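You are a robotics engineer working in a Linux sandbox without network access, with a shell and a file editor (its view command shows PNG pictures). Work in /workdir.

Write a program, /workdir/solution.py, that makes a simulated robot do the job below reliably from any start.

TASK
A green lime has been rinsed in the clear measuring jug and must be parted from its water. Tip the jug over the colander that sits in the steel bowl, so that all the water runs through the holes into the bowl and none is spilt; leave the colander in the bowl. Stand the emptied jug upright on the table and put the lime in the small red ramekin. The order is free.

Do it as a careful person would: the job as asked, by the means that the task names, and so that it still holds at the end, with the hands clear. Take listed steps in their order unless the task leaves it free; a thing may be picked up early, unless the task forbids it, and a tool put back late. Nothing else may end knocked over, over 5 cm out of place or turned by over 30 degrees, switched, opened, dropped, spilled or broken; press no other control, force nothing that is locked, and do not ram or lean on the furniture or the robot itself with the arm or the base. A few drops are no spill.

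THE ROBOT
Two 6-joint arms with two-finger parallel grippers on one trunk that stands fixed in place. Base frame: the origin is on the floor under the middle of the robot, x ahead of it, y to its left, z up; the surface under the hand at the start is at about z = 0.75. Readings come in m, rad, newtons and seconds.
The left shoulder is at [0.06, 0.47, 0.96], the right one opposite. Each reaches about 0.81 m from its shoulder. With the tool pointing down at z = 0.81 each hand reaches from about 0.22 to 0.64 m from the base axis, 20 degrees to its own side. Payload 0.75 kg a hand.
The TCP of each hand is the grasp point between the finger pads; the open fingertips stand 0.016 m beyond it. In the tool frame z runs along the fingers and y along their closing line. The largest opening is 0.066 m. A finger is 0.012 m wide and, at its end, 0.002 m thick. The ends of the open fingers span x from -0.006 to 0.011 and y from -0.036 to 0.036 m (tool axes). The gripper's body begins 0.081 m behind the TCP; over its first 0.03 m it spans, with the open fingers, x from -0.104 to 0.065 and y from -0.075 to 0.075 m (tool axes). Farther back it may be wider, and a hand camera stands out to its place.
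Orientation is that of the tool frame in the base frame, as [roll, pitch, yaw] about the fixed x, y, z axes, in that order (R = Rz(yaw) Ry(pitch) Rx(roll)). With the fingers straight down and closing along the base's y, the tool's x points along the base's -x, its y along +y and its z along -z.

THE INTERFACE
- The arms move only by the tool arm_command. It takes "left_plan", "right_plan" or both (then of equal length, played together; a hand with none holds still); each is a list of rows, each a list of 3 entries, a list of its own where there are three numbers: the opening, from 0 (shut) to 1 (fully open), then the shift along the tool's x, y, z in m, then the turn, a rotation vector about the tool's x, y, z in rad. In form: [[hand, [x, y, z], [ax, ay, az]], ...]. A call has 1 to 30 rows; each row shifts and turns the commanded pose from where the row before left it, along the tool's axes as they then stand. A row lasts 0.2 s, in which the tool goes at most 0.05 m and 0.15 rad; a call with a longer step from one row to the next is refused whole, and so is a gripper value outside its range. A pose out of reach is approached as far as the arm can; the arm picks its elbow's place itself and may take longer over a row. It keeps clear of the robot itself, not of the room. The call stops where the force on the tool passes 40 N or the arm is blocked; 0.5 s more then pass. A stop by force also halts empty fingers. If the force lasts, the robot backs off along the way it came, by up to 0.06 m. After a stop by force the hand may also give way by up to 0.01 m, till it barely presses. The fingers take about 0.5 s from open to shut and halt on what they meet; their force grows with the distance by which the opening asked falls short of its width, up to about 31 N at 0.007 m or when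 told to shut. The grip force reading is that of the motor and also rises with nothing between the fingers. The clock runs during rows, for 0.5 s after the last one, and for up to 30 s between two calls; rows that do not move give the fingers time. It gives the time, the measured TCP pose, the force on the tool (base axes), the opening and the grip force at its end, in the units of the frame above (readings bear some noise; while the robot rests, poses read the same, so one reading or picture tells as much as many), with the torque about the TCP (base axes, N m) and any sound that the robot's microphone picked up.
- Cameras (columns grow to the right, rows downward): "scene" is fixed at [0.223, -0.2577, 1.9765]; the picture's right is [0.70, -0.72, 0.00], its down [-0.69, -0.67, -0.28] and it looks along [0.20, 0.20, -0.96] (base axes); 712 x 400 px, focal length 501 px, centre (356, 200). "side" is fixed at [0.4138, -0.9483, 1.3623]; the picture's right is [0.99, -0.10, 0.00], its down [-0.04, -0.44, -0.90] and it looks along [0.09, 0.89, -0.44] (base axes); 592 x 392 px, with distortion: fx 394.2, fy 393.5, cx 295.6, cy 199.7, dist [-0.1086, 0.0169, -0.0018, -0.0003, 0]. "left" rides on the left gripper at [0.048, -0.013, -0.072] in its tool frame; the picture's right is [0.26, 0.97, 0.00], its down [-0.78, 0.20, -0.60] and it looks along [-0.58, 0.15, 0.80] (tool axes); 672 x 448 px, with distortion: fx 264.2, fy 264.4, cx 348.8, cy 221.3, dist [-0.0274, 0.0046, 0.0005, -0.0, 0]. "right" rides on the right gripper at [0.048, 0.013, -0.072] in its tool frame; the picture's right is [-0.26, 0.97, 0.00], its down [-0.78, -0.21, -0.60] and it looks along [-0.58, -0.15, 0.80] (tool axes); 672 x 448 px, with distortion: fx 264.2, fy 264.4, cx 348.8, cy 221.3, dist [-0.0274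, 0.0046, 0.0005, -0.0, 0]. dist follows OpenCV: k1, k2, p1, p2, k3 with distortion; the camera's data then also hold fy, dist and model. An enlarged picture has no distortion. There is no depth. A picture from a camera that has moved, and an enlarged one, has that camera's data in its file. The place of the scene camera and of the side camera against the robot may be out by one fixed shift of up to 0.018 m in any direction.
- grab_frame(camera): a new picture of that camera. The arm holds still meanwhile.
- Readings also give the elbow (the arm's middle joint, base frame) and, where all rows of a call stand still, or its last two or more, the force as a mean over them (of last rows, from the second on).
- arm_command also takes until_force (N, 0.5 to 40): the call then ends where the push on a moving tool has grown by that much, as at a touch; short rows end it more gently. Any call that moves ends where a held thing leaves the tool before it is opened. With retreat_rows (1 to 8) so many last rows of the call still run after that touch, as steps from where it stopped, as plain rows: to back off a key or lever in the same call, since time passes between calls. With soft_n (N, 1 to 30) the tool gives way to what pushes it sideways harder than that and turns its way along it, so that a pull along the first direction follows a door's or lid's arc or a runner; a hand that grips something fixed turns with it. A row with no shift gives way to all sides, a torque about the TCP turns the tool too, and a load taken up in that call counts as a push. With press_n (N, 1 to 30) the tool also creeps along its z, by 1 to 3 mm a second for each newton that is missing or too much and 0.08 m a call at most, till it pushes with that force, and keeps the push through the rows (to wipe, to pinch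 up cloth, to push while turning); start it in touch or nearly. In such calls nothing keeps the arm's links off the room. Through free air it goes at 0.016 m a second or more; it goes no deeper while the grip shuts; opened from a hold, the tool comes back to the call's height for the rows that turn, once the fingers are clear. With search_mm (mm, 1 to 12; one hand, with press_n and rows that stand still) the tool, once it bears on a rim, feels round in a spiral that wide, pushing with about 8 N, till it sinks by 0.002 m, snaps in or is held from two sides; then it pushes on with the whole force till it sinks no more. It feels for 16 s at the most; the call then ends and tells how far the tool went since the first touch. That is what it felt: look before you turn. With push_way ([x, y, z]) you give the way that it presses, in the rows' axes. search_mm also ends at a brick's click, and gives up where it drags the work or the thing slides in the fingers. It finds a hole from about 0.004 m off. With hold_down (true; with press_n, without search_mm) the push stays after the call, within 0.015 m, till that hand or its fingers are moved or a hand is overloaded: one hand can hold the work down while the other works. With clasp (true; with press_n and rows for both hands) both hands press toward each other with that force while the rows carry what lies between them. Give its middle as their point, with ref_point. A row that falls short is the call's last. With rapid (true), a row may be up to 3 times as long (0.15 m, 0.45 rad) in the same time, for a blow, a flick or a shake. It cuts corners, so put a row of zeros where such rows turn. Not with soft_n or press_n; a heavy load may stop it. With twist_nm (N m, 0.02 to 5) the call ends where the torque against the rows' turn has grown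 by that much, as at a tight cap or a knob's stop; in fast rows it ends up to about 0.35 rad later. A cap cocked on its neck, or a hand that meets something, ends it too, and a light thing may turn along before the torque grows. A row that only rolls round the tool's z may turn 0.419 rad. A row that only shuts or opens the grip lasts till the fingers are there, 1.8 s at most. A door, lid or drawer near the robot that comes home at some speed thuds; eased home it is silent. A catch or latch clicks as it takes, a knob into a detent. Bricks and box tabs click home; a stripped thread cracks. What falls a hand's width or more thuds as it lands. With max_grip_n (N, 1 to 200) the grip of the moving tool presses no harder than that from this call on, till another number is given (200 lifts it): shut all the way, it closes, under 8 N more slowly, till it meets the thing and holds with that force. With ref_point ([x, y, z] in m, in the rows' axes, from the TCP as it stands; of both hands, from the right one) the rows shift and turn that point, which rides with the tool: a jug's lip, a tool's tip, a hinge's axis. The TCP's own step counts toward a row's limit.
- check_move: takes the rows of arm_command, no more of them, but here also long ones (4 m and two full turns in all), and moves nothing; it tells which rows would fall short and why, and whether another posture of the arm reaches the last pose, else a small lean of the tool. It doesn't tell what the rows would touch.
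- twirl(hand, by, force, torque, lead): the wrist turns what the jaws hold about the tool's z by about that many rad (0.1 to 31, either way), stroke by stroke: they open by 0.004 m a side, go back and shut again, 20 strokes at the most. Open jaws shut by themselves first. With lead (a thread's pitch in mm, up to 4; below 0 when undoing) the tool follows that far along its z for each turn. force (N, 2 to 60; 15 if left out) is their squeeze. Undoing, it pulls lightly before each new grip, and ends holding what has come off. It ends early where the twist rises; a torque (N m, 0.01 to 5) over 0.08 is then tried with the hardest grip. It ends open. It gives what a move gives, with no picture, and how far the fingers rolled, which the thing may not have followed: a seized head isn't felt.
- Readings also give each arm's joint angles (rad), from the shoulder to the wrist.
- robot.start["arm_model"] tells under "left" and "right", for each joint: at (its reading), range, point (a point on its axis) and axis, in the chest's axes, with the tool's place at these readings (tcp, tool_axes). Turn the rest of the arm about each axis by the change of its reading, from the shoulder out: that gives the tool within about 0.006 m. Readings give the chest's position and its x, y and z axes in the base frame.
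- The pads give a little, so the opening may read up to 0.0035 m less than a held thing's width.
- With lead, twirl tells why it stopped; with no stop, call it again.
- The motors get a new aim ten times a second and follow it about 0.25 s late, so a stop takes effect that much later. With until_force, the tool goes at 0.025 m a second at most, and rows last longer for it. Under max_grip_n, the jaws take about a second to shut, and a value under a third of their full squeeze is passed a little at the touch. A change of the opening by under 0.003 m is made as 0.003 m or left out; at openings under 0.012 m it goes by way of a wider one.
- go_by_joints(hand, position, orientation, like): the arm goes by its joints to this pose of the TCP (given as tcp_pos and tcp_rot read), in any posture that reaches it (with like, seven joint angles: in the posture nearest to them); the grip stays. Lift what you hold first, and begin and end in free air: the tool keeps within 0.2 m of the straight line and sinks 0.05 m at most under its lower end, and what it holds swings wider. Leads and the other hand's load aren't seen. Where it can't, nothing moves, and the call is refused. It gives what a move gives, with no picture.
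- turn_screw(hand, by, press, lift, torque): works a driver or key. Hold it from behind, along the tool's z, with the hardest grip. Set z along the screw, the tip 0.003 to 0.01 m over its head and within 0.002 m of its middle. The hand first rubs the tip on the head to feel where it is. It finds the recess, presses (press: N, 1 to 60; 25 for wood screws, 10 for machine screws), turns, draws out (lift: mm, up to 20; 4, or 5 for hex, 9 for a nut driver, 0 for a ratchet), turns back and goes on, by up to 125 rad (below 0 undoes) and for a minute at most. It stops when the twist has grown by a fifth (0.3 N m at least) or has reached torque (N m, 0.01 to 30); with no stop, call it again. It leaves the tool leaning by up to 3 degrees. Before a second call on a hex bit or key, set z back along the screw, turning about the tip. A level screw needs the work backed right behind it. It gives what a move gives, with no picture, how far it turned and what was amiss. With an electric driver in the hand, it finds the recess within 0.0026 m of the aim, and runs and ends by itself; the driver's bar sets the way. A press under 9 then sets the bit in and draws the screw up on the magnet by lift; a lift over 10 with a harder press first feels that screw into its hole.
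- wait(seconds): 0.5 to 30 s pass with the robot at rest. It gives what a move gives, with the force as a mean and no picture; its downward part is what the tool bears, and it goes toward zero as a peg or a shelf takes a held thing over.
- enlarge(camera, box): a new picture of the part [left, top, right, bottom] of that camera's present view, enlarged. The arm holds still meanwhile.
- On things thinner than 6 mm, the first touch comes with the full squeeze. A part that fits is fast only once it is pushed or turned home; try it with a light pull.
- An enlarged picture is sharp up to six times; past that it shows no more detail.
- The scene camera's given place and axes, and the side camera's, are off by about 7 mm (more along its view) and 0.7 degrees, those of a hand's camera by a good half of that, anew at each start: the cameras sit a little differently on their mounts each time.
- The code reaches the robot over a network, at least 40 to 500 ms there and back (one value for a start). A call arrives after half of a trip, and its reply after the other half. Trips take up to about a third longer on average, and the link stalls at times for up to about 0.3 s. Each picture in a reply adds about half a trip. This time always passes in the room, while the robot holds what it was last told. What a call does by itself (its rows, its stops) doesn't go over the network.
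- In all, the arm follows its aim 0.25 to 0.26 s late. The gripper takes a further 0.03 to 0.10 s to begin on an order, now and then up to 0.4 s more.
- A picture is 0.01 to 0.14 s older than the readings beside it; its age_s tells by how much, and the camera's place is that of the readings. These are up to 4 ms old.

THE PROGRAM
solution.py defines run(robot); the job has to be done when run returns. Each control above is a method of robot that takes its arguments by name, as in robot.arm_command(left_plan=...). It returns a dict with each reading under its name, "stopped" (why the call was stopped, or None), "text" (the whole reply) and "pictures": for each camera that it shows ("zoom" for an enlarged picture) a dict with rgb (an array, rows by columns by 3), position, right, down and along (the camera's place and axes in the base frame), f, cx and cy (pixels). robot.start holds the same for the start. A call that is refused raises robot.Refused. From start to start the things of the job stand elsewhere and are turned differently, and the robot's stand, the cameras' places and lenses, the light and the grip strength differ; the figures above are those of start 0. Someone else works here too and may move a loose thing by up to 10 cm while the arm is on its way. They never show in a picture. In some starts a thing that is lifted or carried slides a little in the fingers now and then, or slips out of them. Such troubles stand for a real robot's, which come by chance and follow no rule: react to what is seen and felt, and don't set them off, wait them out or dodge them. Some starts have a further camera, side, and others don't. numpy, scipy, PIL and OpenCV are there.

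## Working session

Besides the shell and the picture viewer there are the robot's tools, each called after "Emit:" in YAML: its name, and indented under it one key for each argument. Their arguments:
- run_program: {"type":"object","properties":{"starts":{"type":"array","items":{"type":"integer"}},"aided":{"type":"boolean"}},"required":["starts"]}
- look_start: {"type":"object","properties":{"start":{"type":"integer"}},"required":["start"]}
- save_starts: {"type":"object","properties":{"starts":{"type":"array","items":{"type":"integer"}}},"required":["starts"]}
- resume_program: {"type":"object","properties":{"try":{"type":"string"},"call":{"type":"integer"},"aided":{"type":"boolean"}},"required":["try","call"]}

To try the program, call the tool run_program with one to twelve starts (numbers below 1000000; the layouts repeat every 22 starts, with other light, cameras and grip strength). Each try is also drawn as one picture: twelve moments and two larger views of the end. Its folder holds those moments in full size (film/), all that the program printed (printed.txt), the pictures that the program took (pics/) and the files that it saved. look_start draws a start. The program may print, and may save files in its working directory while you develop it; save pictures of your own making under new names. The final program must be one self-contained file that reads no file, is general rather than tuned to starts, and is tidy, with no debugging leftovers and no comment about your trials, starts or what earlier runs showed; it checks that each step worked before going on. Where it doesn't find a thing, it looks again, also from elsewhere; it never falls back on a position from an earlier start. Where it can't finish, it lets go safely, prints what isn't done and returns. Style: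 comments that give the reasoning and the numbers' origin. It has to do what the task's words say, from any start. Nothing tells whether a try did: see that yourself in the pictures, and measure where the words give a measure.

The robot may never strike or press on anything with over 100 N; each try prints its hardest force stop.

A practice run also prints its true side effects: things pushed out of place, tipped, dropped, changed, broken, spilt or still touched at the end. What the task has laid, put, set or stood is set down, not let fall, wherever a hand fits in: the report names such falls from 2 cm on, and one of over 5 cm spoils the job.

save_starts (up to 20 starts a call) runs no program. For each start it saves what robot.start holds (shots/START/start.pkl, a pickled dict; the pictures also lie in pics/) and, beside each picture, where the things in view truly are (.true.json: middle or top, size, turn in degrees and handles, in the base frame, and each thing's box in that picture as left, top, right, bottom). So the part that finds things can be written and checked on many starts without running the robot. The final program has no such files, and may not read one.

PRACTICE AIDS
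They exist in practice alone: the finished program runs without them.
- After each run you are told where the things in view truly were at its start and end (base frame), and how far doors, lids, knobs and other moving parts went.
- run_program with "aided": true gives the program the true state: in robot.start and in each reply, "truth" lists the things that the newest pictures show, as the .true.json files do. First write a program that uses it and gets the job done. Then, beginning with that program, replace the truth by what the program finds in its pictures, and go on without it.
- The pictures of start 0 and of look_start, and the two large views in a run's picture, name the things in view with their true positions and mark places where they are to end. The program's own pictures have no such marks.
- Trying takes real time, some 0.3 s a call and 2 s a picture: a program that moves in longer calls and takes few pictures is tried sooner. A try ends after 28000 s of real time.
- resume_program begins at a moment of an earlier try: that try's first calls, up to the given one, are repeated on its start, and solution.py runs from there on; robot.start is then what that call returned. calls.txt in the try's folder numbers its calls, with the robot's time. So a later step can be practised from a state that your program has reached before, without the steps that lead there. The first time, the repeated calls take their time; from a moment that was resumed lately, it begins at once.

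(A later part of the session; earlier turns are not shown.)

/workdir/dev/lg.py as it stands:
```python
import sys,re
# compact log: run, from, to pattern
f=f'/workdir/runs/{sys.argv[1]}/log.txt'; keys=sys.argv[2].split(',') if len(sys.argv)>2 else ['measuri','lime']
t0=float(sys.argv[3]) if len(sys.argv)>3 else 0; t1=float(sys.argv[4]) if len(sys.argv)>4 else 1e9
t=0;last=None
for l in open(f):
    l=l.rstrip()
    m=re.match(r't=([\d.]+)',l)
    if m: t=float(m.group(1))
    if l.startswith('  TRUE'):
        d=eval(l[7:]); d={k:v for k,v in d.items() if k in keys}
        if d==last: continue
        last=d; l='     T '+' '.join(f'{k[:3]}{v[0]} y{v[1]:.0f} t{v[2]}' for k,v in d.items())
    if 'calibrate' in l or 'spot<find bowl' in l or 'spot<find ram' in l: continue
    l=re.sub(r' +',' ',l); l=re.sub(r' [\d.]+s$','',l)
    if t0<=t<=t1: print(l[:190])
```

```bash
cd /workdir; for r in 008_start8 009_start13 009_start17; do echo == $r; sed -n 12,30p runs/$r/log.txt | cut -c1-230; done; grep -n "def run" -A75 dev/a1.py | cut -c1-200
```

```text
== 008_start8
PIC jug2 {'measuri': ([0.43, -0.252, 0.822], 90.0, 0), 'lime': ([0.43, -0.267, 0.777], 90.0, 0), 'ramekin': ([0.315, 0.249, 0.773], -92.0, 0), 'colande': ([0.47, 0.013, 0.824], 90.0, 0)}
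t=15.8 r p=[ 0.388  -0.2276  0.8755] e=[-0.4 -1.3 -0.5] [-0.1  0.2 -0.2] drift=[ 2. -0.  2.] D=0.338 s=[1. 1.] |F|=6 Fz=6.1 w=0.0661 q=[ 0.25  0.45 -0.46]
PIC jug3 {'measuri': ([0.43, -0.252, 0.822], 90.0, 0), 'lime': ([0.43, -0.267, 0.777], 90.0, 0), 'ramekin': ([0.315, 0.249, 0.773], -92.0, 0), 'colande': ([0.47, 0.013, 0.824], 90.0, 0)}
grip 0.0 0.0045 33.1 None
t=19.5 r p=[ 0.3877 -0.2299  0.8985] e=[-0.1  1.   6.5] [ 0.2 -0.5  0.3] drift=[2. 0. 7.] D=0.348 s=[-1. -1.] |F|=15 Fz=-15.0 w=0.0041 q=[ 0.21  0.54 -0.41]
PIC jug4 {'measuri': ([0.427, -0.254, 0.842], 85.0, 6), 'lime': ([0.43, -0.267, 0.797], 88.0, 15), 'ramekin': ([0.315, 0.249, 0.773], -92.0, 0), 'colande': ([0.47, 0.013, 0.824], 90.0, 0)}
t=21.7 r p=[ 0.3873 -0.2318  1.0371] e=[ 0.3  2.9 -0.1] [-0.  -0.1 -0.4] drift=[2. 3. 7.] D=0.415 s=[-1. -1.] |F|=14 Fz=-13.5 w=0.004 q=[ 0.14  1.   -0.32]
PIC zbowl2 {'measuri': ([0.425, -0.249, 0.979], 86.0, 8), 'lime': ([0.434, -0.261, 0.932], 92.0, 25), 'ramekin': ([0.315, 0.249, 0.773], -92.0, 0), 'colande': ([0.47, 0.013, 0.824], 90.0, 0)}
t=26.2 r p=[0.397  0.1055 1.0654] e=[-4.5 -3.3  8. ] [ 1.6  0.5 -0.1] drift=[-1.  0. 14.] D=0.570 s=[ 1. -1.] |F|=32 Fz=-10.0 w=0.0025 q=[ 0.77  0.95 -0.11]
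PIC pour45 {'measuri': ([0.419, 0.133, 1.005], 73.0, 51), 'lime': ([0.417, 0.144, 0.951], 73.0, 60), 'ramekin': ([0.315, 0.249, 0.773], -92.0, 0), 'colande': ([0.47, 0.013, 0.824], 90.0, 0)}
PIC zpour45 {'measuri': ([0.42, 0.133, 1.005], 73.0, 51), 'lime': ([0.417, 0.143, 0.952], 74.0, 52), 'ramekin': ([0.315, 0.249, 0.773], -92.0, 0), 'colande': ([0.47, 0.013, 0.824], 90.0, 0)}
t=31.0 r p=[0.4426 0.0749 1.027 ] e=[ 2.7 -2.1  2.7] [ 0.2 -0.1  0.4] drift=[ 1. -2. 16.] D=0.538 s=[1. 1.] |F|=6 Fz=1.7 w=0.0025 q=[ 1.87  1.05 -0.89]
t=35.9 r p=[0.4839 0.009  1.0622] e=[-1.1 -2.   0.9] [-0.1 -0.7 -0.1] drift=[-0. -3. 16.] D=0.530 s=[1. 1.] |F|=12 Fz=3.9 w=0.0023 q=[ 2.44  1.47 -0.91]
PIC pour120 {'measuri': ([0.495, 0.074, 1.067], -17.0, 126), 'lime': ([0.452, -0.019, 0.807], 52.0, 30), 'ramekin': ([0.315, 0.249, 0.773], -92.0, 0), 'colande': ([0.47, 0.013, 0.824], 90.0, 1)}
PIC zpour120 {'measuri': ([0.495, 0.074, 1.067], -17.0, 126), 'lime': ([0.452, -0.019, 0.807], 52.0, 30), 'ramekin': ([0.315, 0.249, 0.773], -92.0, 0), 'colande': ([0.47, 0.013, 0.824], 90.0, 1)}
t=47.3 r p=[ 0.3859 -0.2331  1.059 ] e=[  1.7   4.2 -12. ] [-1.7  0.3  0.1] drift=[1. 0. 7.] D=0.421 s=[-1.  1.] |F|=17 Fz=4.2 w=0.0023 q=[ 0.16  1.04 -0.32]
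PIC back {'measuri': ([0.427, -0.248, 0.998], 82.0, 9), 'lime': ([0.452, -0.019, 0.807], 52.0, 30), 'ramekin': ([0.315, 0.249, 0.773], -92.0, 0), 'colande': ([0.47, 0.013, 0.824], 90.0, 1)}
t=50.0 r p=[ 0.3848 -0.2323  0.8988] e=[ 2.8  3.4 -3.8] [-0.1  0.   0.3] drift=[3. 3. 4.] D=0.345 s=[1. 1.] |F|=7 Fz=6.1 w=0.0023 q=[ 0.22  0.53 -0.42]
t=51.1 r p=[ 0.3875 -0.2277  0.8958] e=[ 0.1 -1.2 -0.8] [ 0.  -0.1 -0.1] drift=[4. 2. 3.] D=0.345 s=[ 1. -1.] |F|=14 Fz=0.5 w=0.0023 q=[ 0.21  0.53 -0.42]
== 009_start13
INHAND jug2 [ 36. -50. 109.] 0.066
PIC jug2 {'measuri': ([0.43, -0.225, 0.822], 90.0, 0), 'lime': ([0.43, -0.24, 0.777], 90.0, 0), 'ramekin': ([0.332, 0.339, 0.773], 23.0, 0), 'colande': ([0.47, 0.04, 0.824], 90.0, 0)}
t=16.6 r p=[ 0.3811 -0.2069  0.8612] e=[ 1.6 -1.2  0.8] [ 0.1 -0.2 -0.2] drift=[2. 0. 3.] D=0.346 s=[1. 1.] |F|=7 Fz=7.0 w=0.066 q=[ 0.35  0.45 -0.66]
INHAND jug3 [  5. -51.  41.] 0.066
PIC jug3 {'measuri': ([0.43, -0.225, 0.822], 90.0, 0), 'lime': ([0.43, -0.24, 0.777], 90.0, 0), 'ramekin': ([0.332, 0.339, 0.773], 23.0, 0), 'colande': ([0.47, 0.04, 0.824], 90.0, 0)}
grip 0.0 0.0046 32.9 None
INHAND jug3b [  9. -45.  36.] 0.0046
PIC jug3b {'measuri': ([0.421, -0.226, 0.824], 85.0, 2), 'lime': ([0.418, -0.237, 0.78], 86.0, 19), 'ramekin': ([0.332, 0.339, 0.773], 23.0, 0), 'colande': ([0.47, 0.04, 0.824], 90.0, 0)}
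t=20.0 r p=[ 0.3814 -0.2074  0.8869] e=[ 1.3 -0.7  5.1] [ 0.2 -0.4 -0.3] drift=[ 3. -0.  7.] D=0.354 s=[-1. -1.] |F|=16 Fz=-16.1 w=0.0046 q=[ 0.3   0.54 -0.6 ]
INHAND jug4 [  9. -46.  36.] 0.0046
PIC jug4 {'measuri': ([0.423, -0.227, 0.85], 85.0, 3), 'lime': ([0.422, -0.241, 0.806], 87.0, 13), 'ramekin': ([0.332, 0.339, 0.773], 23.0, 0), 'colande': ([0.47, 0.04, 0.824], 90.0, 0)}
t=21.9 r p=[ 0.3853 -0.2068  1.0235] e=[-2.6 -1.3  0.5] [ 0.  -0.1  0.2] drift=[ 1. -1.  7.] D=0.416 s=[-1. -1.] |F|=13 Fz=-12.8 w=0.0046 q=[ 0.19  0.98 -0.44]
INHAND jug5 [ 10. -51.  35.] 0.0046
PIC jug5 {'measuri': ([0.431, -0.231, 0.988], 83.0, 4), 'lime': ([0.429, -0.244, 0.944], 84.0, 18), 'ramekin': ([0.332, 0.339, 0.773], 23.0, 0), 'colande': ([0.47, 0.04, 0.824], 90.0, 0)}
PIC zbowl2 {'measuri': ([0.431, -0.231, 0.988], 83.0, 4), 'lime': ([0.429, -0.244, 0.944], 84.0, 18), 'ramekin': ([0.332, 0.339, 0.773], 23.0, 0), 'colande': ([0.47, 0.04, 0.824], 90.0, 0)}
t=26.3 r p=[0.4066 0.128  1.0533] e=[-1.7  2.5  8.4] [ 1.5  0.2 -0.2] drift=[-0.  1. 14.] D=0.570 s=[ 1. -1.] |F|=28 Fz=-7.4 w=0.0043 q=[ 0.68  0.71 -0.06]
INHAND pour45 [ 15. -52.  40.] 0.0043
PIC pour45 {'measuri': ([0.435, 0.135, 0.993], 69.0, 40), 'lime': ([0.442, 0.138, 0.941], 72.0, 40), 'ramekin': ([0.332, 0.339, 0.773], 23.0, 0), 'colande': ([0.47, 0.04, 0.824], 90.0, 0)}
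PIC zpour45 {'measuri': ([0.435, 0.135, 0.993], 69.0, 40), 'lime': ([0.441, 0.139, 0.942], 71.0, 39), 'ramekin': ([0.332, 0.339, 0.773], 23.0, 0), 'colande': ([0.47, 0.04, 0.824], 90.0, 0)}
== 009_start17
INHAND jug2 [ 40. -44. 107.] 0.066
PIC jug2 {'measuri': ([0.38, -0.164, 0.822], 90.0, 0), 'lime': ([0.38, -0.179, 0.777], 90.0, 0), 'ramekin': ([0.412, 0.393, 0.773], -14.0, 0), 'colande': ([0.42, 0.101, 0.824], 90.0, 0)}
t=15.2 r p=[ 0.3423 -0.1354  0.861 ] e=[1.1 0.1 1. ] [-0.3  0.   0.2] drift=[0. 3. 2.] D=0.365 s=[1. 1.] |F|=7 Fz=6.7 w=0.066 q=[-0.21  0.43  0.39]
INHAND jug3 [  7. -46.  40.] 0.066
PIC jug3 {'measuri': ([0.38, -0.164, 0.822], 90.0, 0), 'lime': ([0.38, -0.179, 0.777], 90.0, 0), 'ramekin': ([0.412, 0.393, 0.773], -14.0, 0), 'colande': ([0.42, 0.101, 0.824], 90.0, 0)}
grip 0.0 0.006 31.9 None
INHAND jug3b [ 17. -59.  34.] 0.006
PIC jug3b {'measuri': ([0.379, -0.18, 0.823], 73.0, 0), 'lime': ([0.378, -0.19, 0.78], 93.0, 19), 'ramekin': ([0.412, 0.393, 0.773], -14.0, 0), 'colande': ([0.42, 0.101, 0.824], 90.0, 0)}
t=18.7 r p=[ 0.3414 -0.1349  0.8859] e=[ 2.  -0.4  6.1] [ 0.3 -0.4  0.1] drift=[2. 2. 6.] D=0.373 s=[-1. -1.] |F|=15 Fz=-14.4 w=0.0051 q=[-0.18  0.53  0.35]
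INHAND jug4 [ 18. -54.  39.] 0.0051
PIC jug4 {'measuri': ([0.376, -0.176, 0.843], 72.0, 6), 'lime': ([0.37, -0.187, 0.799], 104.0, 18), 'ramekin': ([0.412, 0.393, 0.773], -14.0, 0), 'colande': ([0.42, 0.101, 0.824], 90.0, 0)}
t=20.7 r p=[ 0.3454 -0.133   1.0237] e=[-2.  -2.3  0.3] [ 0.1  0.  -0. ] drift=[0. 1. 7.] D=0.432 s=[-1. -1.] |F|=14 Fz=-13.0 w=0.0051 q=[-0.11  0.96  0.25]
INHAND jug5 [ 18. -50.  40.] 0.0051
PIC jug5 {'measuri': ([0.378, -0.171, 0.98], 73.0, 7), 'lime': ([0.368, -0.183, 0.936], 104.0, 16), 'ramekin': ([0.412, 0.393, 0.773], -14.0, 0), 'colande': ([0.42, 0.101, 0.824], 90.0, 0)}
PIC zbowl2 {'measuri': ([0.378, -0.171, 0.98], 73.0, 7), 'lime': ([0.364, -0.193, 0.934], 99.0, 8), 'ramekin': ([0.412, 0.393, 0.773], -14.0, 0), 'colande': ([0.42, 0.101, 0.824], 90.0, 0)}
t=25.0 r p=[0.3382 0.1535 1.0607] e=[-2.4  0.2  5.4] [ 0.7  0.6 -0.2] drift=[-2.  1. 11.] D=0.570 s=[ 1. -1.] |F|=9 Fz=-1.0 w=0.0051 q=[0.47 0.74 0.37]
INHAND pour45 [  6. -50.  32.] 0.0051
PIC pour45 {'measuri': ([0.362, 0.151, 1.006], 57.0, 50), 'lime': ([0.348, 0.16, 0.957], -172.0, 42), 'ramekin': ([0.412, 0.393, 0.773], -14.0, 0), 'colande': ([0.42, 0.101, 0.824], 90.0, 0)}
PIC zpour45 {'measuri': ([0.362, 0.151, 1.006], 57.0, 50), 'lime': ([0.354, 0.162, 0.955], -169.0, 40), 'ramekin': ([0.412, 0.393, 0.773], -14.0, 0), 'colande': ([0.42, 0.101, 0.824], 90.0, 0)}
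33:def run(robot):
34-    np.set_printoptions(precision=4,suppress=True,linewidth=200)
35-    L,Rr=Arm(robot,'left'),Arm(robot,'right'); D=Dev(robot)
36-    L.opening=Rr.opening=1.0
37-    park(L);park(Rr)
38-    D.whole('scene'); jug=D.jug(); bowl=D.at('steel mixing bowl')
39-    D.zoom('zjug',jug[0]-0.06*Z,0.3); D.zoom('zbowl',bowl+0.06*Z,0.38); D.zoom('zram',D.at('ramekin'),0.25)
40-    A=Rr
41-    for attempt in range(3):
42-        g,sig=plan_pour(A,jug,bowl)
43-        G=(jug[0]+jug[1]@g[0],jug[1]@g[1])
44-        A.swing(*look_pose(A,jug[0],aim(heading(G[1][:,2]),np.radians(80)),0.21,0.3)); D.hand('jug1',A)
45-        old=jug; jug=D.jug()
46-        if np.linalg.norm(old[0]-jug[0])>0.01: print('MOVED'); continue
47-        A.go(G[0]+0.075*Z,G[1]); A.settle(0.003); D.hand('jug2',A)
48-        old=jug; jug=D.jug()
49-        if np.linalg.norm(old[0]-jug[0])>0.01: print('MOVED'); continue
50-        break
51-    A.go(*G,step=0.02); A.settle(0.003); D.hand('jug3',A)
52-    A.grip(0.0,4); D.hand('jug3b',A)
53-    A.go(G[0]+0.03*Z,step=0.015); D.hand('jug4',A)
54-    p,R,lz,off=pour_path(A,jug,g,bowl,sig)
55-    A.go(G[0]+(p[0][2]-G[0][2])*Z); D.hand('jug5',A); D.zoom('zbowl2',bowl+0.06*Z,0.5); bowl=D.at('steel mixing bowl')
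56-    p,R,lz,off=pour_path(A,jug,g,bowl,sig); way=list(zip(p,R))
57-    A.follow(way[:4],step=0.025,turn=0.08); D.hand('pour45',A); D.zoom('zpour45',bowl+0.06*Z,0.5)
58-    A.follow(way[4:9],step=0.02,turn=0.045)
59-    A.follow(way[9:],step=0.02,turn=0.04); robot.wait(seconds=2); D.hand('pour120',A); D.zoom('zpour120',bowl+0.06*Z,0.5)
60-    A.follow(way[::-1][1:-2],step=0.03,turn=0.1); A.swing(*way[0],step=0.035); D.hand('back',A)
61-    A.go(G[0]+0.045*Z,G[1],step=0.025); A.go(G[0]+0.035*Z)
62-    for dz in np.arange(0.028,-0.03,-0.006):
63-        A.go(G[0]+dz*Z,learn=False)
64-        if A.error()[2]<-0.005: break
65-    D.hand('down',A); A.goal=A.pose()[0]-0.002*Z,G[1]
66-    A.grip(0.4,2); A.grip(1.0,2); A.go(A.goal[0]+0.08*Z); D.hand('released',A)
67-    A.go(G[0]+0.16*Z); park(A)
68-    D.whole('scene2'); D.zoom('zlime',bowl+0.03*Z,0.34); D.zoom('zjug2',jug[0]-0.06*Z,0.3)
69-    A=L
70-    lime=D.at('lime'); bowl=D.at('steel mixing bowl')
71-    h=heading(bowl-A.shoulder)
72-    for pitch in (90,80,70,60):
73-        P=look_pose(A,flat(bowl)+0.84*Z,aim(h,np.radians(pitch)),0.28,0.2)
74-        if A.stretch(*P)<0.56: break
75-    A.swing(*P); D.hand('col1',A)
76-    lime=D.at('lime'); t=D.T['lime']; ax=rot(Z,np.radians(t['yaw']))@X
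77-    print('LIME r',np.linalg.norm(flat(lime-bowl)),'axis vs radial',np.degrees(wrap(heading(ax)-heading(lime-bowl))))
78-    p,R=plan_hand(A,lime,bowl,0.066,ax)
79-    A.swing(way_up(A,p,R,0.09),R); A.settle(); D.hand('lime1',A)
80-    A.go(way_up(A,p,R,0.045),R); A.settle(); D.hand('lime2',A)
81-    A.go(p,R,step=0.015); A.settle(); D.hand('lime3',A)
82-    A.grip(0.0,2,max_grip_n=15)
83-    A.follow([(way_up(A,p,R,r),R) for r in(0.025,0.05,0.08,0.13)],step=0.02); D.hand('lime5',A)
84-    ram=D.at('ramekin'); gap=A.width()+0.008; tgt=flat(ram)+max(0.788,0.807-((0.075-gap)/2-0.002)/0.45)*Z
85-    p,R=plan_hand(A,tgt,bowl,0.056,None,0.04)
86-    P=look_pose(A,tgt,R,0.24,0.4,0.5)
87-    A.swing(*P); D.hand('ram1',A)
88-    ram=D.at('ramekin'); gap=A.width()+0.008; tgt=flat(ram)+max(0.788,0.807-((0.075-gap)/2-0.002)/0.45)*Z
89-    p,R=plan_hand(A,tgt,bowl,0.056,None,0.04)
90-    A.go(way_up(A,p,R,0.12),R); A.settle(); D.hand('ram2',A)
91-    A.go(way_up(A,p,R,0.05),R); A.settle(); D.hand('ram3',A)
92-    A.go(p,R,step=0.015); D.hand('ram4',A)
93-    A.grip(min(1,gap/0.066),3)
94-    A.follow([(way_up(A,p,R,r),R) for r in(0.025,0.05,0.08,0.13)],step=0.02); D.hand('ram6',A)
95-    A.go(A.goal[0]+0.08*Z-0.03*unit(flat(A.goal[0]-A.shoulder)));park(A); D.zoom('zend',ram,0.25)
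```

```bash
cd /workdir; for s in 17 14 12; do echo == $s; python dev/lg.py 012_start$s measuri 15 62 | grep -v "FIT\|plan_pour" | cut -c1-130 | head -24; done; ls runs/012_start17/pics runs/012_start13/pics runs/012_start14/pics| grep right.png | tr '\n' ' '
```

```text
== 17
t=19.1 r take_jug<drain p=[ 0.3197 -0.1755 0.969 ] e=[ 0.7 1.8 -0.3] [ 0.2 -0.1 -0.1] sag=[-1. 2. 3.] D=0.364 F=14 w=0.066
t=20.5 r take_jug<drain p=[ 0.3253 -0.1537 0.9175] e=[2.1 1.2 0.6] [-0.1 -0. 0. ] sag=[1. 3. 4.] D=0.359 F=7 w=0.066
t=21.9 r take_jug<drain p=[ 0.3408 -0.1353 0.8734] e=[-0.1 -0.8 -0.6] [ 0.2 -0. 0.2] sag=[1. 3. 4.] D=0.364 F=13 w=0.066
 T mea[0.388, -0.165, 0.823] y95 t0
 GRIP right 0.0 0.0045 31.8
 T mea[0.379, -0.168, 0.826] y84 t4
t=25.1 r take_jug<drain p=[ 0.3403 -0.1341 0.9034] e=[ 0.4 -2. -0.6] [-0. 0.1 -0. ] sag=[1. 1. 3.] D=0.373 F=11 w=0.0081
 T mea[0.381, -0.166, 0.827] y96 t6
 DEPTH 0.026 -> 0.000 gate 0.095 [ 48. 65. 125.]
PRINT Setback: the jug has slid too far down the fingers.
 T mea[0.375, -0.166, 0.846] y94 t10
t=26.3 r stand_jug<clear p=[ 0.3394 -0.1369 0.9253] e=[1.3 0.8 3.5] [ 0.2 -0.6 0. ] sag=[2. 2. 6.] D=0.382 F=14 w=0.0042
 T mea[0.376, -0.169, 0.843] y94 t9
t=27.3 r stand_jug<clear p=[ 0.3399 -0.1389 0.9222] e=[0.8 2.8 0.6] [ 0.5 -0.3 0.2] sag=[2. 2. 6.] D=0.380 F=4 w=0.0042
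 T mea[0.376, -0.169, 0.838] y93 t9
t=28.2 r stand_jug<clear p=[ 0.3401 -0.1392 0.9177] e=[ 0.6 3.1 -0.9] [ 0.2 -0.1 0.2] sag=[2. 2. 6.] D=0.378 F=3 w=0.0042
 T mea[0.376, -0.169, 0.831] y93 t9
t=29.2 r stand_jug<clear p=[ 0.3398 -0.1386 0.9105] e=[0.9 2.5 0.3] [ 0.4 -0. 0.3] sag=[2. 2. 6.] D=0.376 F=4 w=0.0042
 T mea[0.377, -0.168, 0.829] y93 t9
t=30.2 r stand_jug<clear p=[ 0.34 -0.1376 0.9081] e=[ 0.7 1.5 -3.3] [0. 0.2 0.2] sag=[2. 2. 6.] D=0.374 F=7 w=0.0039
 T mea[0.38, -0.166, 0.828] y94 t7
t=31.2 r stand_jug<clear p=[ 0.3409 -0.1343 0.9055] e=[-0.2 -1.8 -6.7] [-0.5 0.6 -0. ] sag=[2. 2. 6.] D=0.372 F=11 w=0.0042
 T mea[0.375, -0.167, 0.822] y91 t0
 GRIP right 0.025 0.0252 0.1
== 14
t=23.9 r take_jug<drain p=[ 0.2968 -0.2365 0.9636] e=[ 0. 0.6 -0.9] [ 0.2 0.3 -0.2] sag=[ 4. 1. -1.] D=0.309 F=14 w=0.0659
t=25.6 r take_jug<drain p=[ 0.3138 -0.2233 0.9091] e=[1. 2.1 3.7] [-0.1 -0.2 0.2] sag=[5. 2. 2.] D=0.303 F=6 w=0.0659
t=27.1 r take_jug<drain p=[ 0.3331 -0.2056 0.8678] e=[-2.1 -2.1 -0.3] [ 0.4 -0.3 -0.1] sag=[5. 2. 2.] D=0.306 F=13 w=0.0659
 T mea[0.369, -0.232, 0.823] y95 t1
 GRIP right 0.0 0.003 31.8
 T mea[0.367, -0.231, 0.837] y97 t4
t=30.4 r take_jug<drain p=[ 0.3347 -0.2066 0.8972] e=[-3.7 -1.1 0.3] [-0.1 -0.1 0.2] sag=[2. 2. 2.] D=0.316 F=11 w=0.0029
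 T mea[0.367, -0.231, 0.838] y97 t4
 DEPTH 0.026 -> 0.014 gate 0.086 [40. 65. 95.]
 T mea[0.365, -0.234, 0.98] y97 t4
t=32.6 r tip_jug<drain p=[ 0.333 -0.2083 1.0398] e=[-2. 0.6 3.2] [-0.1 -0.5 0.3] sag=[0. 2. 5.] D=0.395 F=15 w=0.0029
 T mea[0.318, 0.122, 0.999] y115 t46
t=36.3 r tip_jug<drain p=[0.3205 0.0992 1.0717] e=[-3.2 -0.1 7.1] [ 1.5 0.6 -0.1] sag=[-2. 2. 10.] D=0.570 F=34 w=0.0027
 T mea[0.318, 0.123, 0.999] y115 t46
 DEPTH 0.014 -> 0.014 gate 0.086 [40. 65. 95.]
 T mea[0.34, 0.124, 0.982] y64 t86
t=41.3 r tip_jug<drain p=[0.3754 0.0744 1.0302] e=[ 4.3 -2.5 1.9] [ 0.2 -0.1 -0.2] sag=[ 1. -0. 12.] D=0.550 F=8 w=0.0026
 T mea[0.374, 0.073, 1.018] y27 t121
t=47.2 r tip_jug<drain p=[0.4388 0.0308 1.0282] e=[-0.4 -2.6 -3.1] [-0.7 0.2 -0. ] sag=[ 1. -2. 9.] D=0.564 F=29 w=0.0026
 T mea[0.333, 0.026, 0.998] y111 t33
t=55.6 r stand_jug<drain p=[0.3217 0.0122 1.0753] e=[-0.4 1. 2.6] [ 0.5 -0.5 -0.4] sag=[ 0. -1. 11.] D=0.515 F=22 w=0.0024
 T mea[0.362, -0.232, 0.985] y97 t4
t=57.9 r stand_jug<drain p=[ 0.3297 -0.208 1.0498] e=[ 1.3 0.3 -6.8] [-1.1 -0.3 0. ] sag=[ 1. -1. 6.] D=0.395 F=17 w=0.0022
 DEPTH 0.014 -> 0.009 gate 0.090 [40. 65. 95.]
== 12
t=26.7 r take_jug<drain p=[ 0.31 -0.3425 0.9705] e=[ 1.5 -0.5 -1.8] [0.2 0.2 0.2] sag=[ 2. -1. -1.] D=0.280 F=13 w=0.066
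t=29.3 r take_jug<drain p=[ 0.3279 -0.322 0.9107] e=[ 0.3 -0.4 3.6] [-0. -0.5 -0.4] sag=[ 2. -1. 2.] D=0.266 F=8 w=0.066
t=31.1 r take_jug<drain p=[ 0.3413 -0.3086 0.8686] e=[0.8 2.1 0.4] [-0.1 -0.3 0.2] sag=[ 2. -1. 2.] D=0.263 F=7 w=0.066
 T mea[0.383, -0.334, 0.823] y82 t1
 GRIP right 0.0 0.0036 29.2
 T mea[0.384, -0.331, 0.85] y81 t4
t=34.9 r take_jug<drain p=[ 0.3429 -0.3074 0.8978] e=[-0.8 0.9 1.2] [-0.2 -0.1 0.4] sag=[ 2. -0. 3.] D=0.275 F=16 w=0.003
 T mea[0.384, -0.331, 0.851] y81 t4
 DEPTH 0.026 -> 0.026 gate 0.075 [48. 65. 80.]
 T mea[0.384, -0.327, 0.98] y83 t7
t=37.8 r tip_jug<drain p=[ 0.342 -0.3075 1.0287] e=[0.1 1. 2.3] [ 0.1 0. -0.1] sag=[2. 1. 5.] D=0.353 F=13 w=0.0027
 T mea[0.344, 0.039, 1.006] y101 t52
t=42.0 r tip_jug<drain p=[0.335 0.0096 1.0618] e=[-6.9 1.1 6.7] [1.8 0.5 0.3] sag=[-4. 1. 10.] D=0.533 F=21 w=0.0027
 T mea[0.344, 0.04, 1.006] y101 t52
 DEPTH 0.026 -> 0.017 gate 0.082 [48. 65. 80.]
 T mea[0.369, 0.025, 1.0] y52 t90
t=48.6 r tip_jug<drain p=[ 0.3842 -0.0236 1.0303] e=[ 3.5 -2.7 -1.2] [ 0.1 0. -0.7] sag=[-1. -1. 9.] D=0.528 F=18 w=0.0024
 T mea[0.407, -0.025, 1.027] y38 t123
t=54.8 r tip_jug<drain p=[ 0.4514 -0.0603 1.0317] e=[ 1.5 -1.8 -1.6] [-0.8 -0. -0. ] sag=[ 0. -2. 8.] D=0.550 F=24 w=0.0024
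 T mea[0.347, -0.072, 1.008] y98 t38
000_right.png 012_right.png 014_right.png 016_right.png 022_right.png 034_right.png 036_right.png 038_right.png 044_right.png 066_right.png 068_right.png 070_right.png 076_right.png 080_right.png 090_right.png 000_right.png 012_right.png 014_right.png 017_right.png 023_right.png 027_right.png 037_right.png 000_right.png 012_right.png 014_right.png 016_right.png 022_right.png 044_right.png 046_right.png 048_right.png 054_right.png 058_right.png 068_right.png 
```

```bash
cd /workdir; wc -l dev/final.py; sed -n 1,420p dev/final.py
```

```text
995 dev/final.py
"""Drain a lime through the colander, stand the jug back and put the lime in the ramekin.

The right hand pinches the jug's wall, tips water and lime into the colander and stands the jug
where it was. The left hand then carries the lime from the colander to the ramekin.

The overhead camera finds things to a few centimetres. The hand cameras then measure them against
the fingers, which cancels the error of the arms' own readings. A step that fails a check raises
Setback: the hands get clear, and the step begins again with a fresh look.

Lengths are in m and angles in rad. A pose is (position, rotation matrix) in the base frame.
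"""
import copy
from collections import namedtuple

import cv2
import numpy as np
from scipy.spatial.transform import Rotation

X, Y, Z = np.eye(3)

# Measured on the things themselves: heights above the floor, and radii from each thing's axis.
# The place of a vessel is the middle of its rim.
TABLE = 0.75
JUG_TOP, JUG_RIM, JUG_FOOT, JUG_SPOUT, JUG_HANDLE = 0.895, 0.06, 0.05, 0.0715, 0.1015
BOWL_TOP, BOWL_RIM, COLANDER_TOP = 0.875, 0.13, 0.887
RAMEKIN_TOP, RAMEKIN_RIM, RAMEKIN_INSIDE = 0.796, 0.0428, 0.0375
LIME_RADII = np.array([0.028, 0.0235, 0.0235])
LIME_ON_TABLE, LIME_IN_COLANDER = 0.776, 0.807  # its middle; jug and ramekin add only 2 to 4 mm
JUG_HEIGHT = JUG_TOP - TABLE

# Sections (radius, height) of what a hand has to keep off: the colander's inside, its handles
# and the table beyond; and the ramekin as a solid block.
BOWL_SECTION = np.array([[0, 0.782], [0.056, 0.782], [0.082, 0.807], [0.096, 0.826],
                         [0.105, 0.85], [0.109, COLANDER_TOP], [0.15, COLANDER_TOP],
                         [0.152, TABLE], [2, TABLE]]) - [0, BOWL_TOP]
RAMEKIN_SECTION = np.array([[0, RAMEKIN_TOP], [0.045, RAMEKIN_TOP], [0.046, TABLE],
                            [2, TABLE]]) - [0, RAMEKIN_TOP]

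FULL_GAP = 0.066  # of the fingers
FREE_HEIGHT = 0.96  # here the fingertips, or a held lime, pass 3 cm over the jug and the colander
ROUNDS = 6  # of looking and acting, for each step


class Setback(Exception):
    """A step did not work out."""


# ---------------------------------------------------------------------------------- geometry

# The tool's axes when it points along the base's x and closes along its y.
LEVEL = np.array([[0, 0, 1], [0, 1, 0], [-1, 0, 0]])


def rotation(vector):
    return Rotation.from_rotvec(vector).as_matrix()


def rotation_vector(matrix):
    return Rotation.from_matrix(matrix).as_rotvec()


def length(vector):
    return np.linalg.norm(vector, axis=-1)


def unit(vector):
    return vector / length(vector)[..., None]


def flat(vector):
    return vector[..., :3] * [1, 1, 0]


def heading(vector):
    return np.arctan2(vector[..., 1], vector[..., 0])


def aim(towards, pitch):
    """The tool's rotation when it points to this heading, by pitch below the level."""
    return Rotation.from_euler("ZY", [towards, pitch]).as_matrix() @ LEVEL


def circle(count):
    angles = np.arange(count) * 2 * np.pi / count
    return np.stack([np.cos(angles), np.sin(angles), np.zeros(count)], -1)


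def lattice(*ticks):
    return np.stack(np.meshgrid(*ticks), -1).reshape(-1, len(ticks))


def yawed(vectors, yaws):
    """The vectors turned about z, once for each of the yaws."""
    cos, sin = np.cos(yaws)[:, None], np.sin(yaws)[:, None]
    x, y, z = np.moveaxis(vectors, -1, 0)
    return np.stack(np.broadcast_arrays(cos * x - sin * y, sin * x + cos * y, z), -1)


def between(start, end, step, turn):
    """Evenly spaced poses after start up to end, at most step and turn apart."""
    shift, twist = end[0] - start[0], rotation_vector(start[1].T @ end[1])
    count = int(np.ceil(max(1, length(shift) / step, length(twist) / turn)))
    return [(start[0] + part * shift, start[1] @ rotation(part * twist))
            for part in np.arange(1, count + 1) / count]


def nearest(poses, pose):
    """The index of the most similar pose; a turn counts as the shift it makes 0.1 m out."""
    return int(np.argmin([length(p - pose[0]) + 0.1 * length(rotation_vector(R @ pose[1].T))
                          for p, R in poses]))


def clearance(points, place, section):
    """How far the points are from a round thing with this section; negative inside it."""
    spot = np.stack([length(flat(points - place)), points[..., 2] - place[2]], -1)
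    distance = np.inf
    for a, b in zip(section, section[1:]):
        part = np.clip((spot - a) @ (b - a) / length(b - a) ** 2, 0, 1)
        distance = np.minimum(distance, length(spot - a - part[..., None] * (b - a)))
    return np.where(spot[..., 1] < np.interp(spot[..., 0], *section.T), -distance, distance)


def finger_points(gap, side):
    """The corners of one wedge-shaped finger, in the tool frame, from its tip to its root."""
    return np.array([[0.003 + edge * (0.005 + 0.18 * back),
                      side * (gap / 2 + face * (0.002 + 0.45 * back)), 0.016 - back]
                     for back in (0, 0.026, 0.07) for edge in (-1, 1) for face in (0, 1)])


def hand_points(sign):
    """Points on the gripper's crossbar, camera, motor, neck and wrist, in the tool frame."""
    return np.vstack([lattice((-0.03, 0, 0.03), (-0.075, 0, 0.075), (-0.115, -0.098, -0.081)),
                      lattice((0.04, 0.066), (-sign * 0.003, -sign * 0.029), (-0.1, -0.07)),
                      lattice((-0.104, -0.06), (-0.022, 0.022), (-0.135, -0.095)),
                      lattice((-0.03, 0.03), (-0.028, 0.028), (-0.17, -0.13)),
                      0.04 * circle(8) - 0.2 * Z])


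# ------------------------------------------------------------------------------------ seeing
# Things are found by their outlines. An outline function gives, for each of many places and for
# the camera's position: points on the edge, the outward direction there, a feature that is higher
# inside than outside, and the step in that feature that makes a clear edge.

def bowl_outline(places, eye):
    yield places[:, None] + BOWL_RIM * circle(60), circle(60), "grey", 0.3


def ramekin_outline(places, eye):
    """The edge between the white inside and the red outside."""
    for feature, step in (("not red", 0.2), ("grey", 0.4)):
        yield places[:, None] + RAMEKIN_RIM * circle(32), circle(32), feature, step


def lime_outline(places, eye):
    """The silhouette of a ball, or of an ellipsoid if the places include its long axis' yaw."""
    has_yaw = places.shape[1] > 3
    yaws = places[:, 3] if has_yaw else np.zeros(len(places))
    radii = LIME_RADII if has_yaw else LIME_RADII.mean()
    sight = yawed((eye - places[:, :3])[:, None], -yaws) / radii
    far, sight = length(sight)[..., None], unit(sight)
    across = unit(np.cross(sight, Y + 0.5 * X))  # any direction that no camera looks along
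    around = circle(42)[:, :1] * across + circle(42)[:, 1:2] * np.cross(sight, across)
    edge = (sight / far + np.sqrt(np.maximum(1 - far ** -2, 0)) * around) * radii
    edge, outward = places[:, None, :3] + yawed(edge, yaws), yawed(around, yaws)
    yield edge, outward, "green", 0.3
    yield edge[:, ::3], outward[:, ::3], "any", 0.5  # in the hand's shadow it has little colour


# Edges of the handle and the spout, as point and outward direction; the spout points along x.
JUG_MARKS = np.array(
    [[-r, side * 0.01, -0.012, 0, side, 0] for r in (0.07, 0.078, 0.086, 0.094) for side in (-1, 1)]
    + 2 * [[-JUG_HANDLE, 0, -0.02, -1, 0, 0], [JUG_SPOUT, 0, 0, 1, 0, 0]]
    + [[0.063, side * 0.015, 0, 0.8, side * 0.6, 0] for side in (-1, 1)])


def seen_from_outside(places, eye):
    """Where round the jug the camera sees the outside of its wall, which flares by 0.069."""
    out = circle(48)
    return ((out - 0.069 * Z) * (eye - places[:, None, :3] - JUG_RIM * out)).sum(-1)[..., None] > 0


def rim_outline(places, eye):
    """Each layer of the jug's clear wall greys the table a little. Where the wall is seen from
    outside, the extra layer lies outside the rim's ellipse, not inside."""
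    out = circle(48)
    yield (places[:, None, :3] + JUG_RIM * out,
           np.where(seen_from_outside(places, eye), -out, out), "grey", 0.2)


def jug_outline(places, eye):
    """Rim and foot, and handle and spout if the places include the spout's yaw."""
    yield from rim_outline(places, eye)
    middle = places[:, None, :3]
    yield (middle + JUG_FOOT * circle(24) - JUG_HEIGHT * Z,
           circle(24) * seen_from_outside(places, eye)[:, ::2], "grey", 0.2)
    if places.shape[1] > 3:
        yaws = places[:, 3]
        yield middle + yawed(JUG_MARKS[:, :3], yaws), yawed(JUG_MARKS[:, 3:], yaws), "grey", 0.2


def full_jug_outline(places, eye):
    """The jug is faint from afar, so its water and the lime in it count as well."""
    yield from jug_outline(places, eye)
    level = places[:, None] + (LIME_ON_TABLE - JUG_TOP) * Z
    yield level + JUG_FOOT * circle(16), circle(16), "grey", 0.2
    yield level + LIME_RADII.mean() * circle(16), circle(16), "green", 0.2


def finger_outline(shifts, eye):
    """The edges of the open fingers that the hand's camera sees, in the tool frame."""
    for side in (-1, 1):
        back = np.linspace(0.002, 0.04, 7)[:, None]
        tip = np.array([0, side * FULL_GAP / 2, 0.016])
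        ridge = tip + [0.0085, side * 0.002, 0] + back * [0.19, side * 0.45, -1]
        pad = np.vstack([tip - 0.002 * X + back * [-0.17, 0, -1],
                         tip + np.outer([0, 0.003, 0.0065], X)])
        yield shifts[:, None] + ridge, X, "dark", 0.6
        yield shifts[:, None] + pad, -side * Y, "dark", 0.6


class View:
    """One picture as a pinhole camera. Its features are ratios of colours, which shade and
    exposure leave alone: steel, china and plastic are greyer than the table, the lime greener."""

    def __init__(self, picture):
        rgb, self.focal = picture["rgb"], picture["f"]
        self.middle = np.array([picture["cx"], picture["cy"]])
        self.eye = np.array(picture["position"], float)
        self.axes = np.array([picture[name] for name in ("right", "down", "along")], float)
        if picture.get("dist") is not None:
            lens = [[self.focal, 0, picture["cx"]], [0, picture["fy"], picture["cy"]], [0, 0, 1]]
            rgb = cv2.undistort(rgb, np.array(lens, float), np.array(picture["dist"], float))
        r, g, b = np.log(rgb.astype(np.float32) + 10).transpose(2, 0, 1)  # 10 calms the grain
        hue = g - 0.7 * r - 0.3 * b  # about 0 for the table and for all that is grey
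        self.features = {"grey": b - r, "green": np.maximum(hue, 0), "not red": hue, "dark": -g,
                         "any": g}
        self.visible = np.ones(g.shape, np.float32)

    def placed(self, eye, axes):
        """The same picture with its camera at another place, or given in another frame."""
        view = copy.copy(self)
        view.eye, view.axes, view.visible = eye, axes, np.ones_like(self.visible)
        return view

    def pixels(self, points):
        local = (points - self.eye) @ self.axes.T
        return self.middle + self.focal * local[..., :2] / np.maximum(local[..., 2:], 0.005)

    def hide(self, points):
        """Leave out what lies behind these points' hull, with a margin of 8 pixels."""
        hull = cv2.convexHull(self.pixels(points).astype(np.int32))
        cv2.fillConvexPoly(self.visible, hull, 0)
        cv2.polylines(self.visible, [hull], True, 0, 16)

    def scores(self, outline, places, width):
        """For each place, the share of the outline that shows an edge within this width."""
        distance = max((places[:, :3].mean(0) - self.eye) @ self.axes[2], 0.05)
        blur = max(0.5 * width * self.focal / distance, 0.7)
        images, scores = {}, []
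        for batch in np.array_split(places, len(places) // 4000 + 1):
            votes = []
            for points, outward, feature, clear_step in outline(batch, self.eye):
                if feature not in images:
                    images[feature] = cv2.GaussianBlur(self.features[feature], (0, 0), blur)
                sides = [self.pixels(points + way * width * outward).astype(np.float32)
                         for way in (-1, 1)]
                inner, outer = (cv2.remap(images[feature], uv, None, cv2.INTER_LINEAR)
                                for uv in sides)
                seen = np.minimum(*(cv2.remap(self.visible, uv, None, cv2.INTER_LINEAR)
                                    for uv in sides)) > 0.99
                step = abs(inner - outer) if feature == "any" else inner - outer
                votes.append(np.tanh(step / clear_step) * seen)
            scores.append(np.hstack(votes).mean(1))
        return np.concatenate(scores)

    def fit(self, outline, guess, reach, coarse, fine, avoid=(), lever=0.08):
        """The best place within reach of the guess, and its score, by ever finer grids.

        avoid lists (place, radius) to keep out of. A fourth coordinate is a yaw; lever is how
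        far it moves the outline for each rad.
        """
        reach = np.array(reach, float)
        scale = np.array([1, 1, 1, lever])[:len(reach)]

        def grid(span, step):
            counts = np.ceil(span * scale / step - 1e-6)
            return lattice(*(np.arange(-n, n + 1) for n in counts)) * step / scale

        step, places = coarse, guess + grid(reach, coarse)
        for place, radius in avoid:
            places = places[length(flat(places) - flat(place)) > radius]
        scores = self.scores(outline, places, 1.2 * step)
        while step > fine:
            peaks = []
            for _ in range(6 if step == coarse else 3):  # a blurred picture may rank them wrongly
                peaks.append(places[np.argmax(scores)])
                scores[np.abs((places - peaks[-1]) * scale).max(1) < 2.5 * step] = -1
            around = grid((reach > 0) * step / scale, step / 2)
            step, places = step / 2, np.vstack([peak + around for peak in peaks])
            scores = self.scores(outline, places, 1.2 * step)
        return places[np.argmax(scores)], scores.max()


# How to search for each thing: the height of its place, the radius of a close look at it, the
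# grid's step, and a score between what the thing itself and what its surroundings reach.
Thing = namedtuple("Thing", "name outline height radius step enough")
BOWL = Thing("bowl", bowl_outline, BOWL_TOP, 0.19, 0.012, 0.25)
RAMEKIN = Thing("ramekin", ramekin_outline, RAMEKIN_TOP, 0.12, 0.005, 0.35)
FULL_JUG = Thing("jug", full_jug_outline, JUG_TOP, 0.17, 0.008, 0.3)
EMPTY_JUG = Thing("upright jug", rim_outline, JUG_TOP, 0.17, 0.006, 0.33)
LIME = Thing("lime", lime_outline, LIME_ON_TABLE, 0.12, 0.005, 0.36)
Sighting = namedtuple("Sighting", "place view")


def measure(view, name, outline, guess, reach, coarse, fine, enough):
    """The place of a thing that has to be there."""
    place, score = view.fit(outline, guess, reach, coarse, fine)
    if score < enough:
        raise Setback(f"the {name} is not where it was")
    return place


def lime_near(view, place, height, radius):
    """A sighting of the lime within this radius of a place, or None."""
    lime, score = view.fit(lime_outline, flat(place) + height * Z, [radius, radius, 0],
                           0.005, 0.0025)
    return Sighting(lime, view) if score > 0.3 and length(flat(lime - place)) < radius else None


# ------------------------------------------------------------------------------------ moving

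class Arm:
    """One arm with its camera. It is given poses in the base frame and makes up for its sag."""

    UPPER, FORE, HAND = 0.3058, 0.3, 0.1997  # shoulder to elbow to wrist to TCP, by the arm model
    REACH = 0.596  # shoulder to wrist: a centimetre short of the straight arm
    LAG = np.radians([0, 0.95, 0.5, 0, 0, 0])  # friction stops shoulder and elbow this much short

    def __init__(self, robot, side):
        self.robot, self.side, self.reading = robot, side, robot.start
        self.sign = 1 if side == "left" else -1
        self.shoulder = robot.start["chest position"] + np.array([0.06, self.sign * 0.47, 0])
        self.goal = self.sent = self.pose()
        self.sense = np.zeros(6)  # the way that each joint last moved
        self.sag = np.zeros(6)  # what has to be added to a command, as shift and turn
        self.gap = FULL_GAP
        self.least_width = 0  # while a thing is held: fingers closer than this have lost it
        self.parked = False
        view = View(robot.start["pictures"][side])
        self.mount = np.array([0.048, -self.sign * 0.013, -0.072])
        self.mount_axes = view.axes @ self.goal[1]
        self.mount_error, self.mount_score = np.zeros(3), 0.5
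        self.calibrate(view)

    def pose(self):
        angles = self.reading[self.side + "_tcp_rot"]
        return (np.array(self.reading[self.side + "_tcp_pos"]),
                Rotation.from_euler("xyz", angles).as_matrix())

    def width(self):
        return self.reading[self.side + "_grip_width"]

    def holding(self):
        return self.least_width > 0

    def error(self):
        """The shift and the turn from where the tool is to where it should be."""
        p, R = self.pose()
        return np.r_[self.goal[0] - p, rotation_vector(self.goal[1] @ R.T)]

    def wrist(self, p, R):
        """The wrist's place as seen from the shoulder."""
        return p - self.HAND * R[..., 2] - self.shoulder

    def pulled_in(self, p, R, reach):
        """The position, moved level towards the shoulder till the wrist is within this reach."""
        wrist = self.wrist(p, R)
        too_far = length(flat(wrist)) - np.sqrt(np.maximum(reach ** 2 - wrist[..., 2] ** 2, 0))
        return p - np.maximum(too_far, 0)[..., None] * unit(flat(wrist))

    def joints(self, p, R):
        """Waist, shoulder, elbow and the three wrist angles of a pose, with the elbow up."""
        wrist = self.wrist(p, R)
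        far = np.minimum(length(wrist), self.UPPER + self.FORE - 1e-4)
        rise = np.arctan2(wrist[..., 2], length(flat(wrist)))
        uneven = self.UPPER ** 2 - self.FORE ** 2
        upper = rise + np.arccos((far ** 2 + uneven) / (2 * self.UPPER * far))
        fore = rise - np.arccos((far ** 2 - uneven) / (2 * self.FORE * far))
        forearm = Rotation.from_euler("ZY", np.stack([heading(wrist), -fore], -1)).as_matrix()
        M = np.swapaxes(forearm, -1, -2) @ R @ LEVEL.T
        return np.stack([heading(wrist), -upper, upper - fore,
                         np.arctan2(M[..., 1, 0], -M[..., 2, 0]),
                         np.arccos(np.clip(M[..., 0, 0], -1, 1)),
                         np.arctan2(M[..., 0, 1], M[..., 0, 2])], -1)

    def pose_of(self, q):
        upper, fore = Rotation.from_euler("ZY", [[q[0], q[1]], [q[0], q[1] + q[2]]]).as_matrix()
        R = fore @ Rotation.from_euler("XYX", q[3:]).as_matrix() @ LEVEL
        elbow = self.shoulder + self.UPPER * upper[:, 0]
        return elbow + self.FORE * fore[:, 0] + self.HAND * R[:, 2], R

    def command(self, steps, **options):
        """Play rows of (shift, turn) and check that a held thing is still there."""
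        rows = [[self.gap / FULL_GAP, shift.tolist(), twist.tolist()] for shift, twist in steps]
        self.parked = False
        try:
            self.reading = self.robot.arm_command(**{self.side + "_plan": rows}, **options)
        except self.robot.Refused as why:
            raise Setback(f"a move was refused ({why})")
        for shift, twist in steps:
            self.sent = self.sent[0] + self.sent[1] @ shift, self.sent[1] @ rotation(twist)
        if self.reading["stopped"]:
            self.goal = self.sent = self.pose()
        if self.holding() and self.width() < self.least_width:
            self.goal, self.least_width = self.pose(), 0
            raise Setback(f"the {self.side} hand lost what it held")
        return not self.reading["stopped"]

    def send(self, poses):
        """Command the poses, leading each by the friction's lag and the sag. False if stopped."""
```

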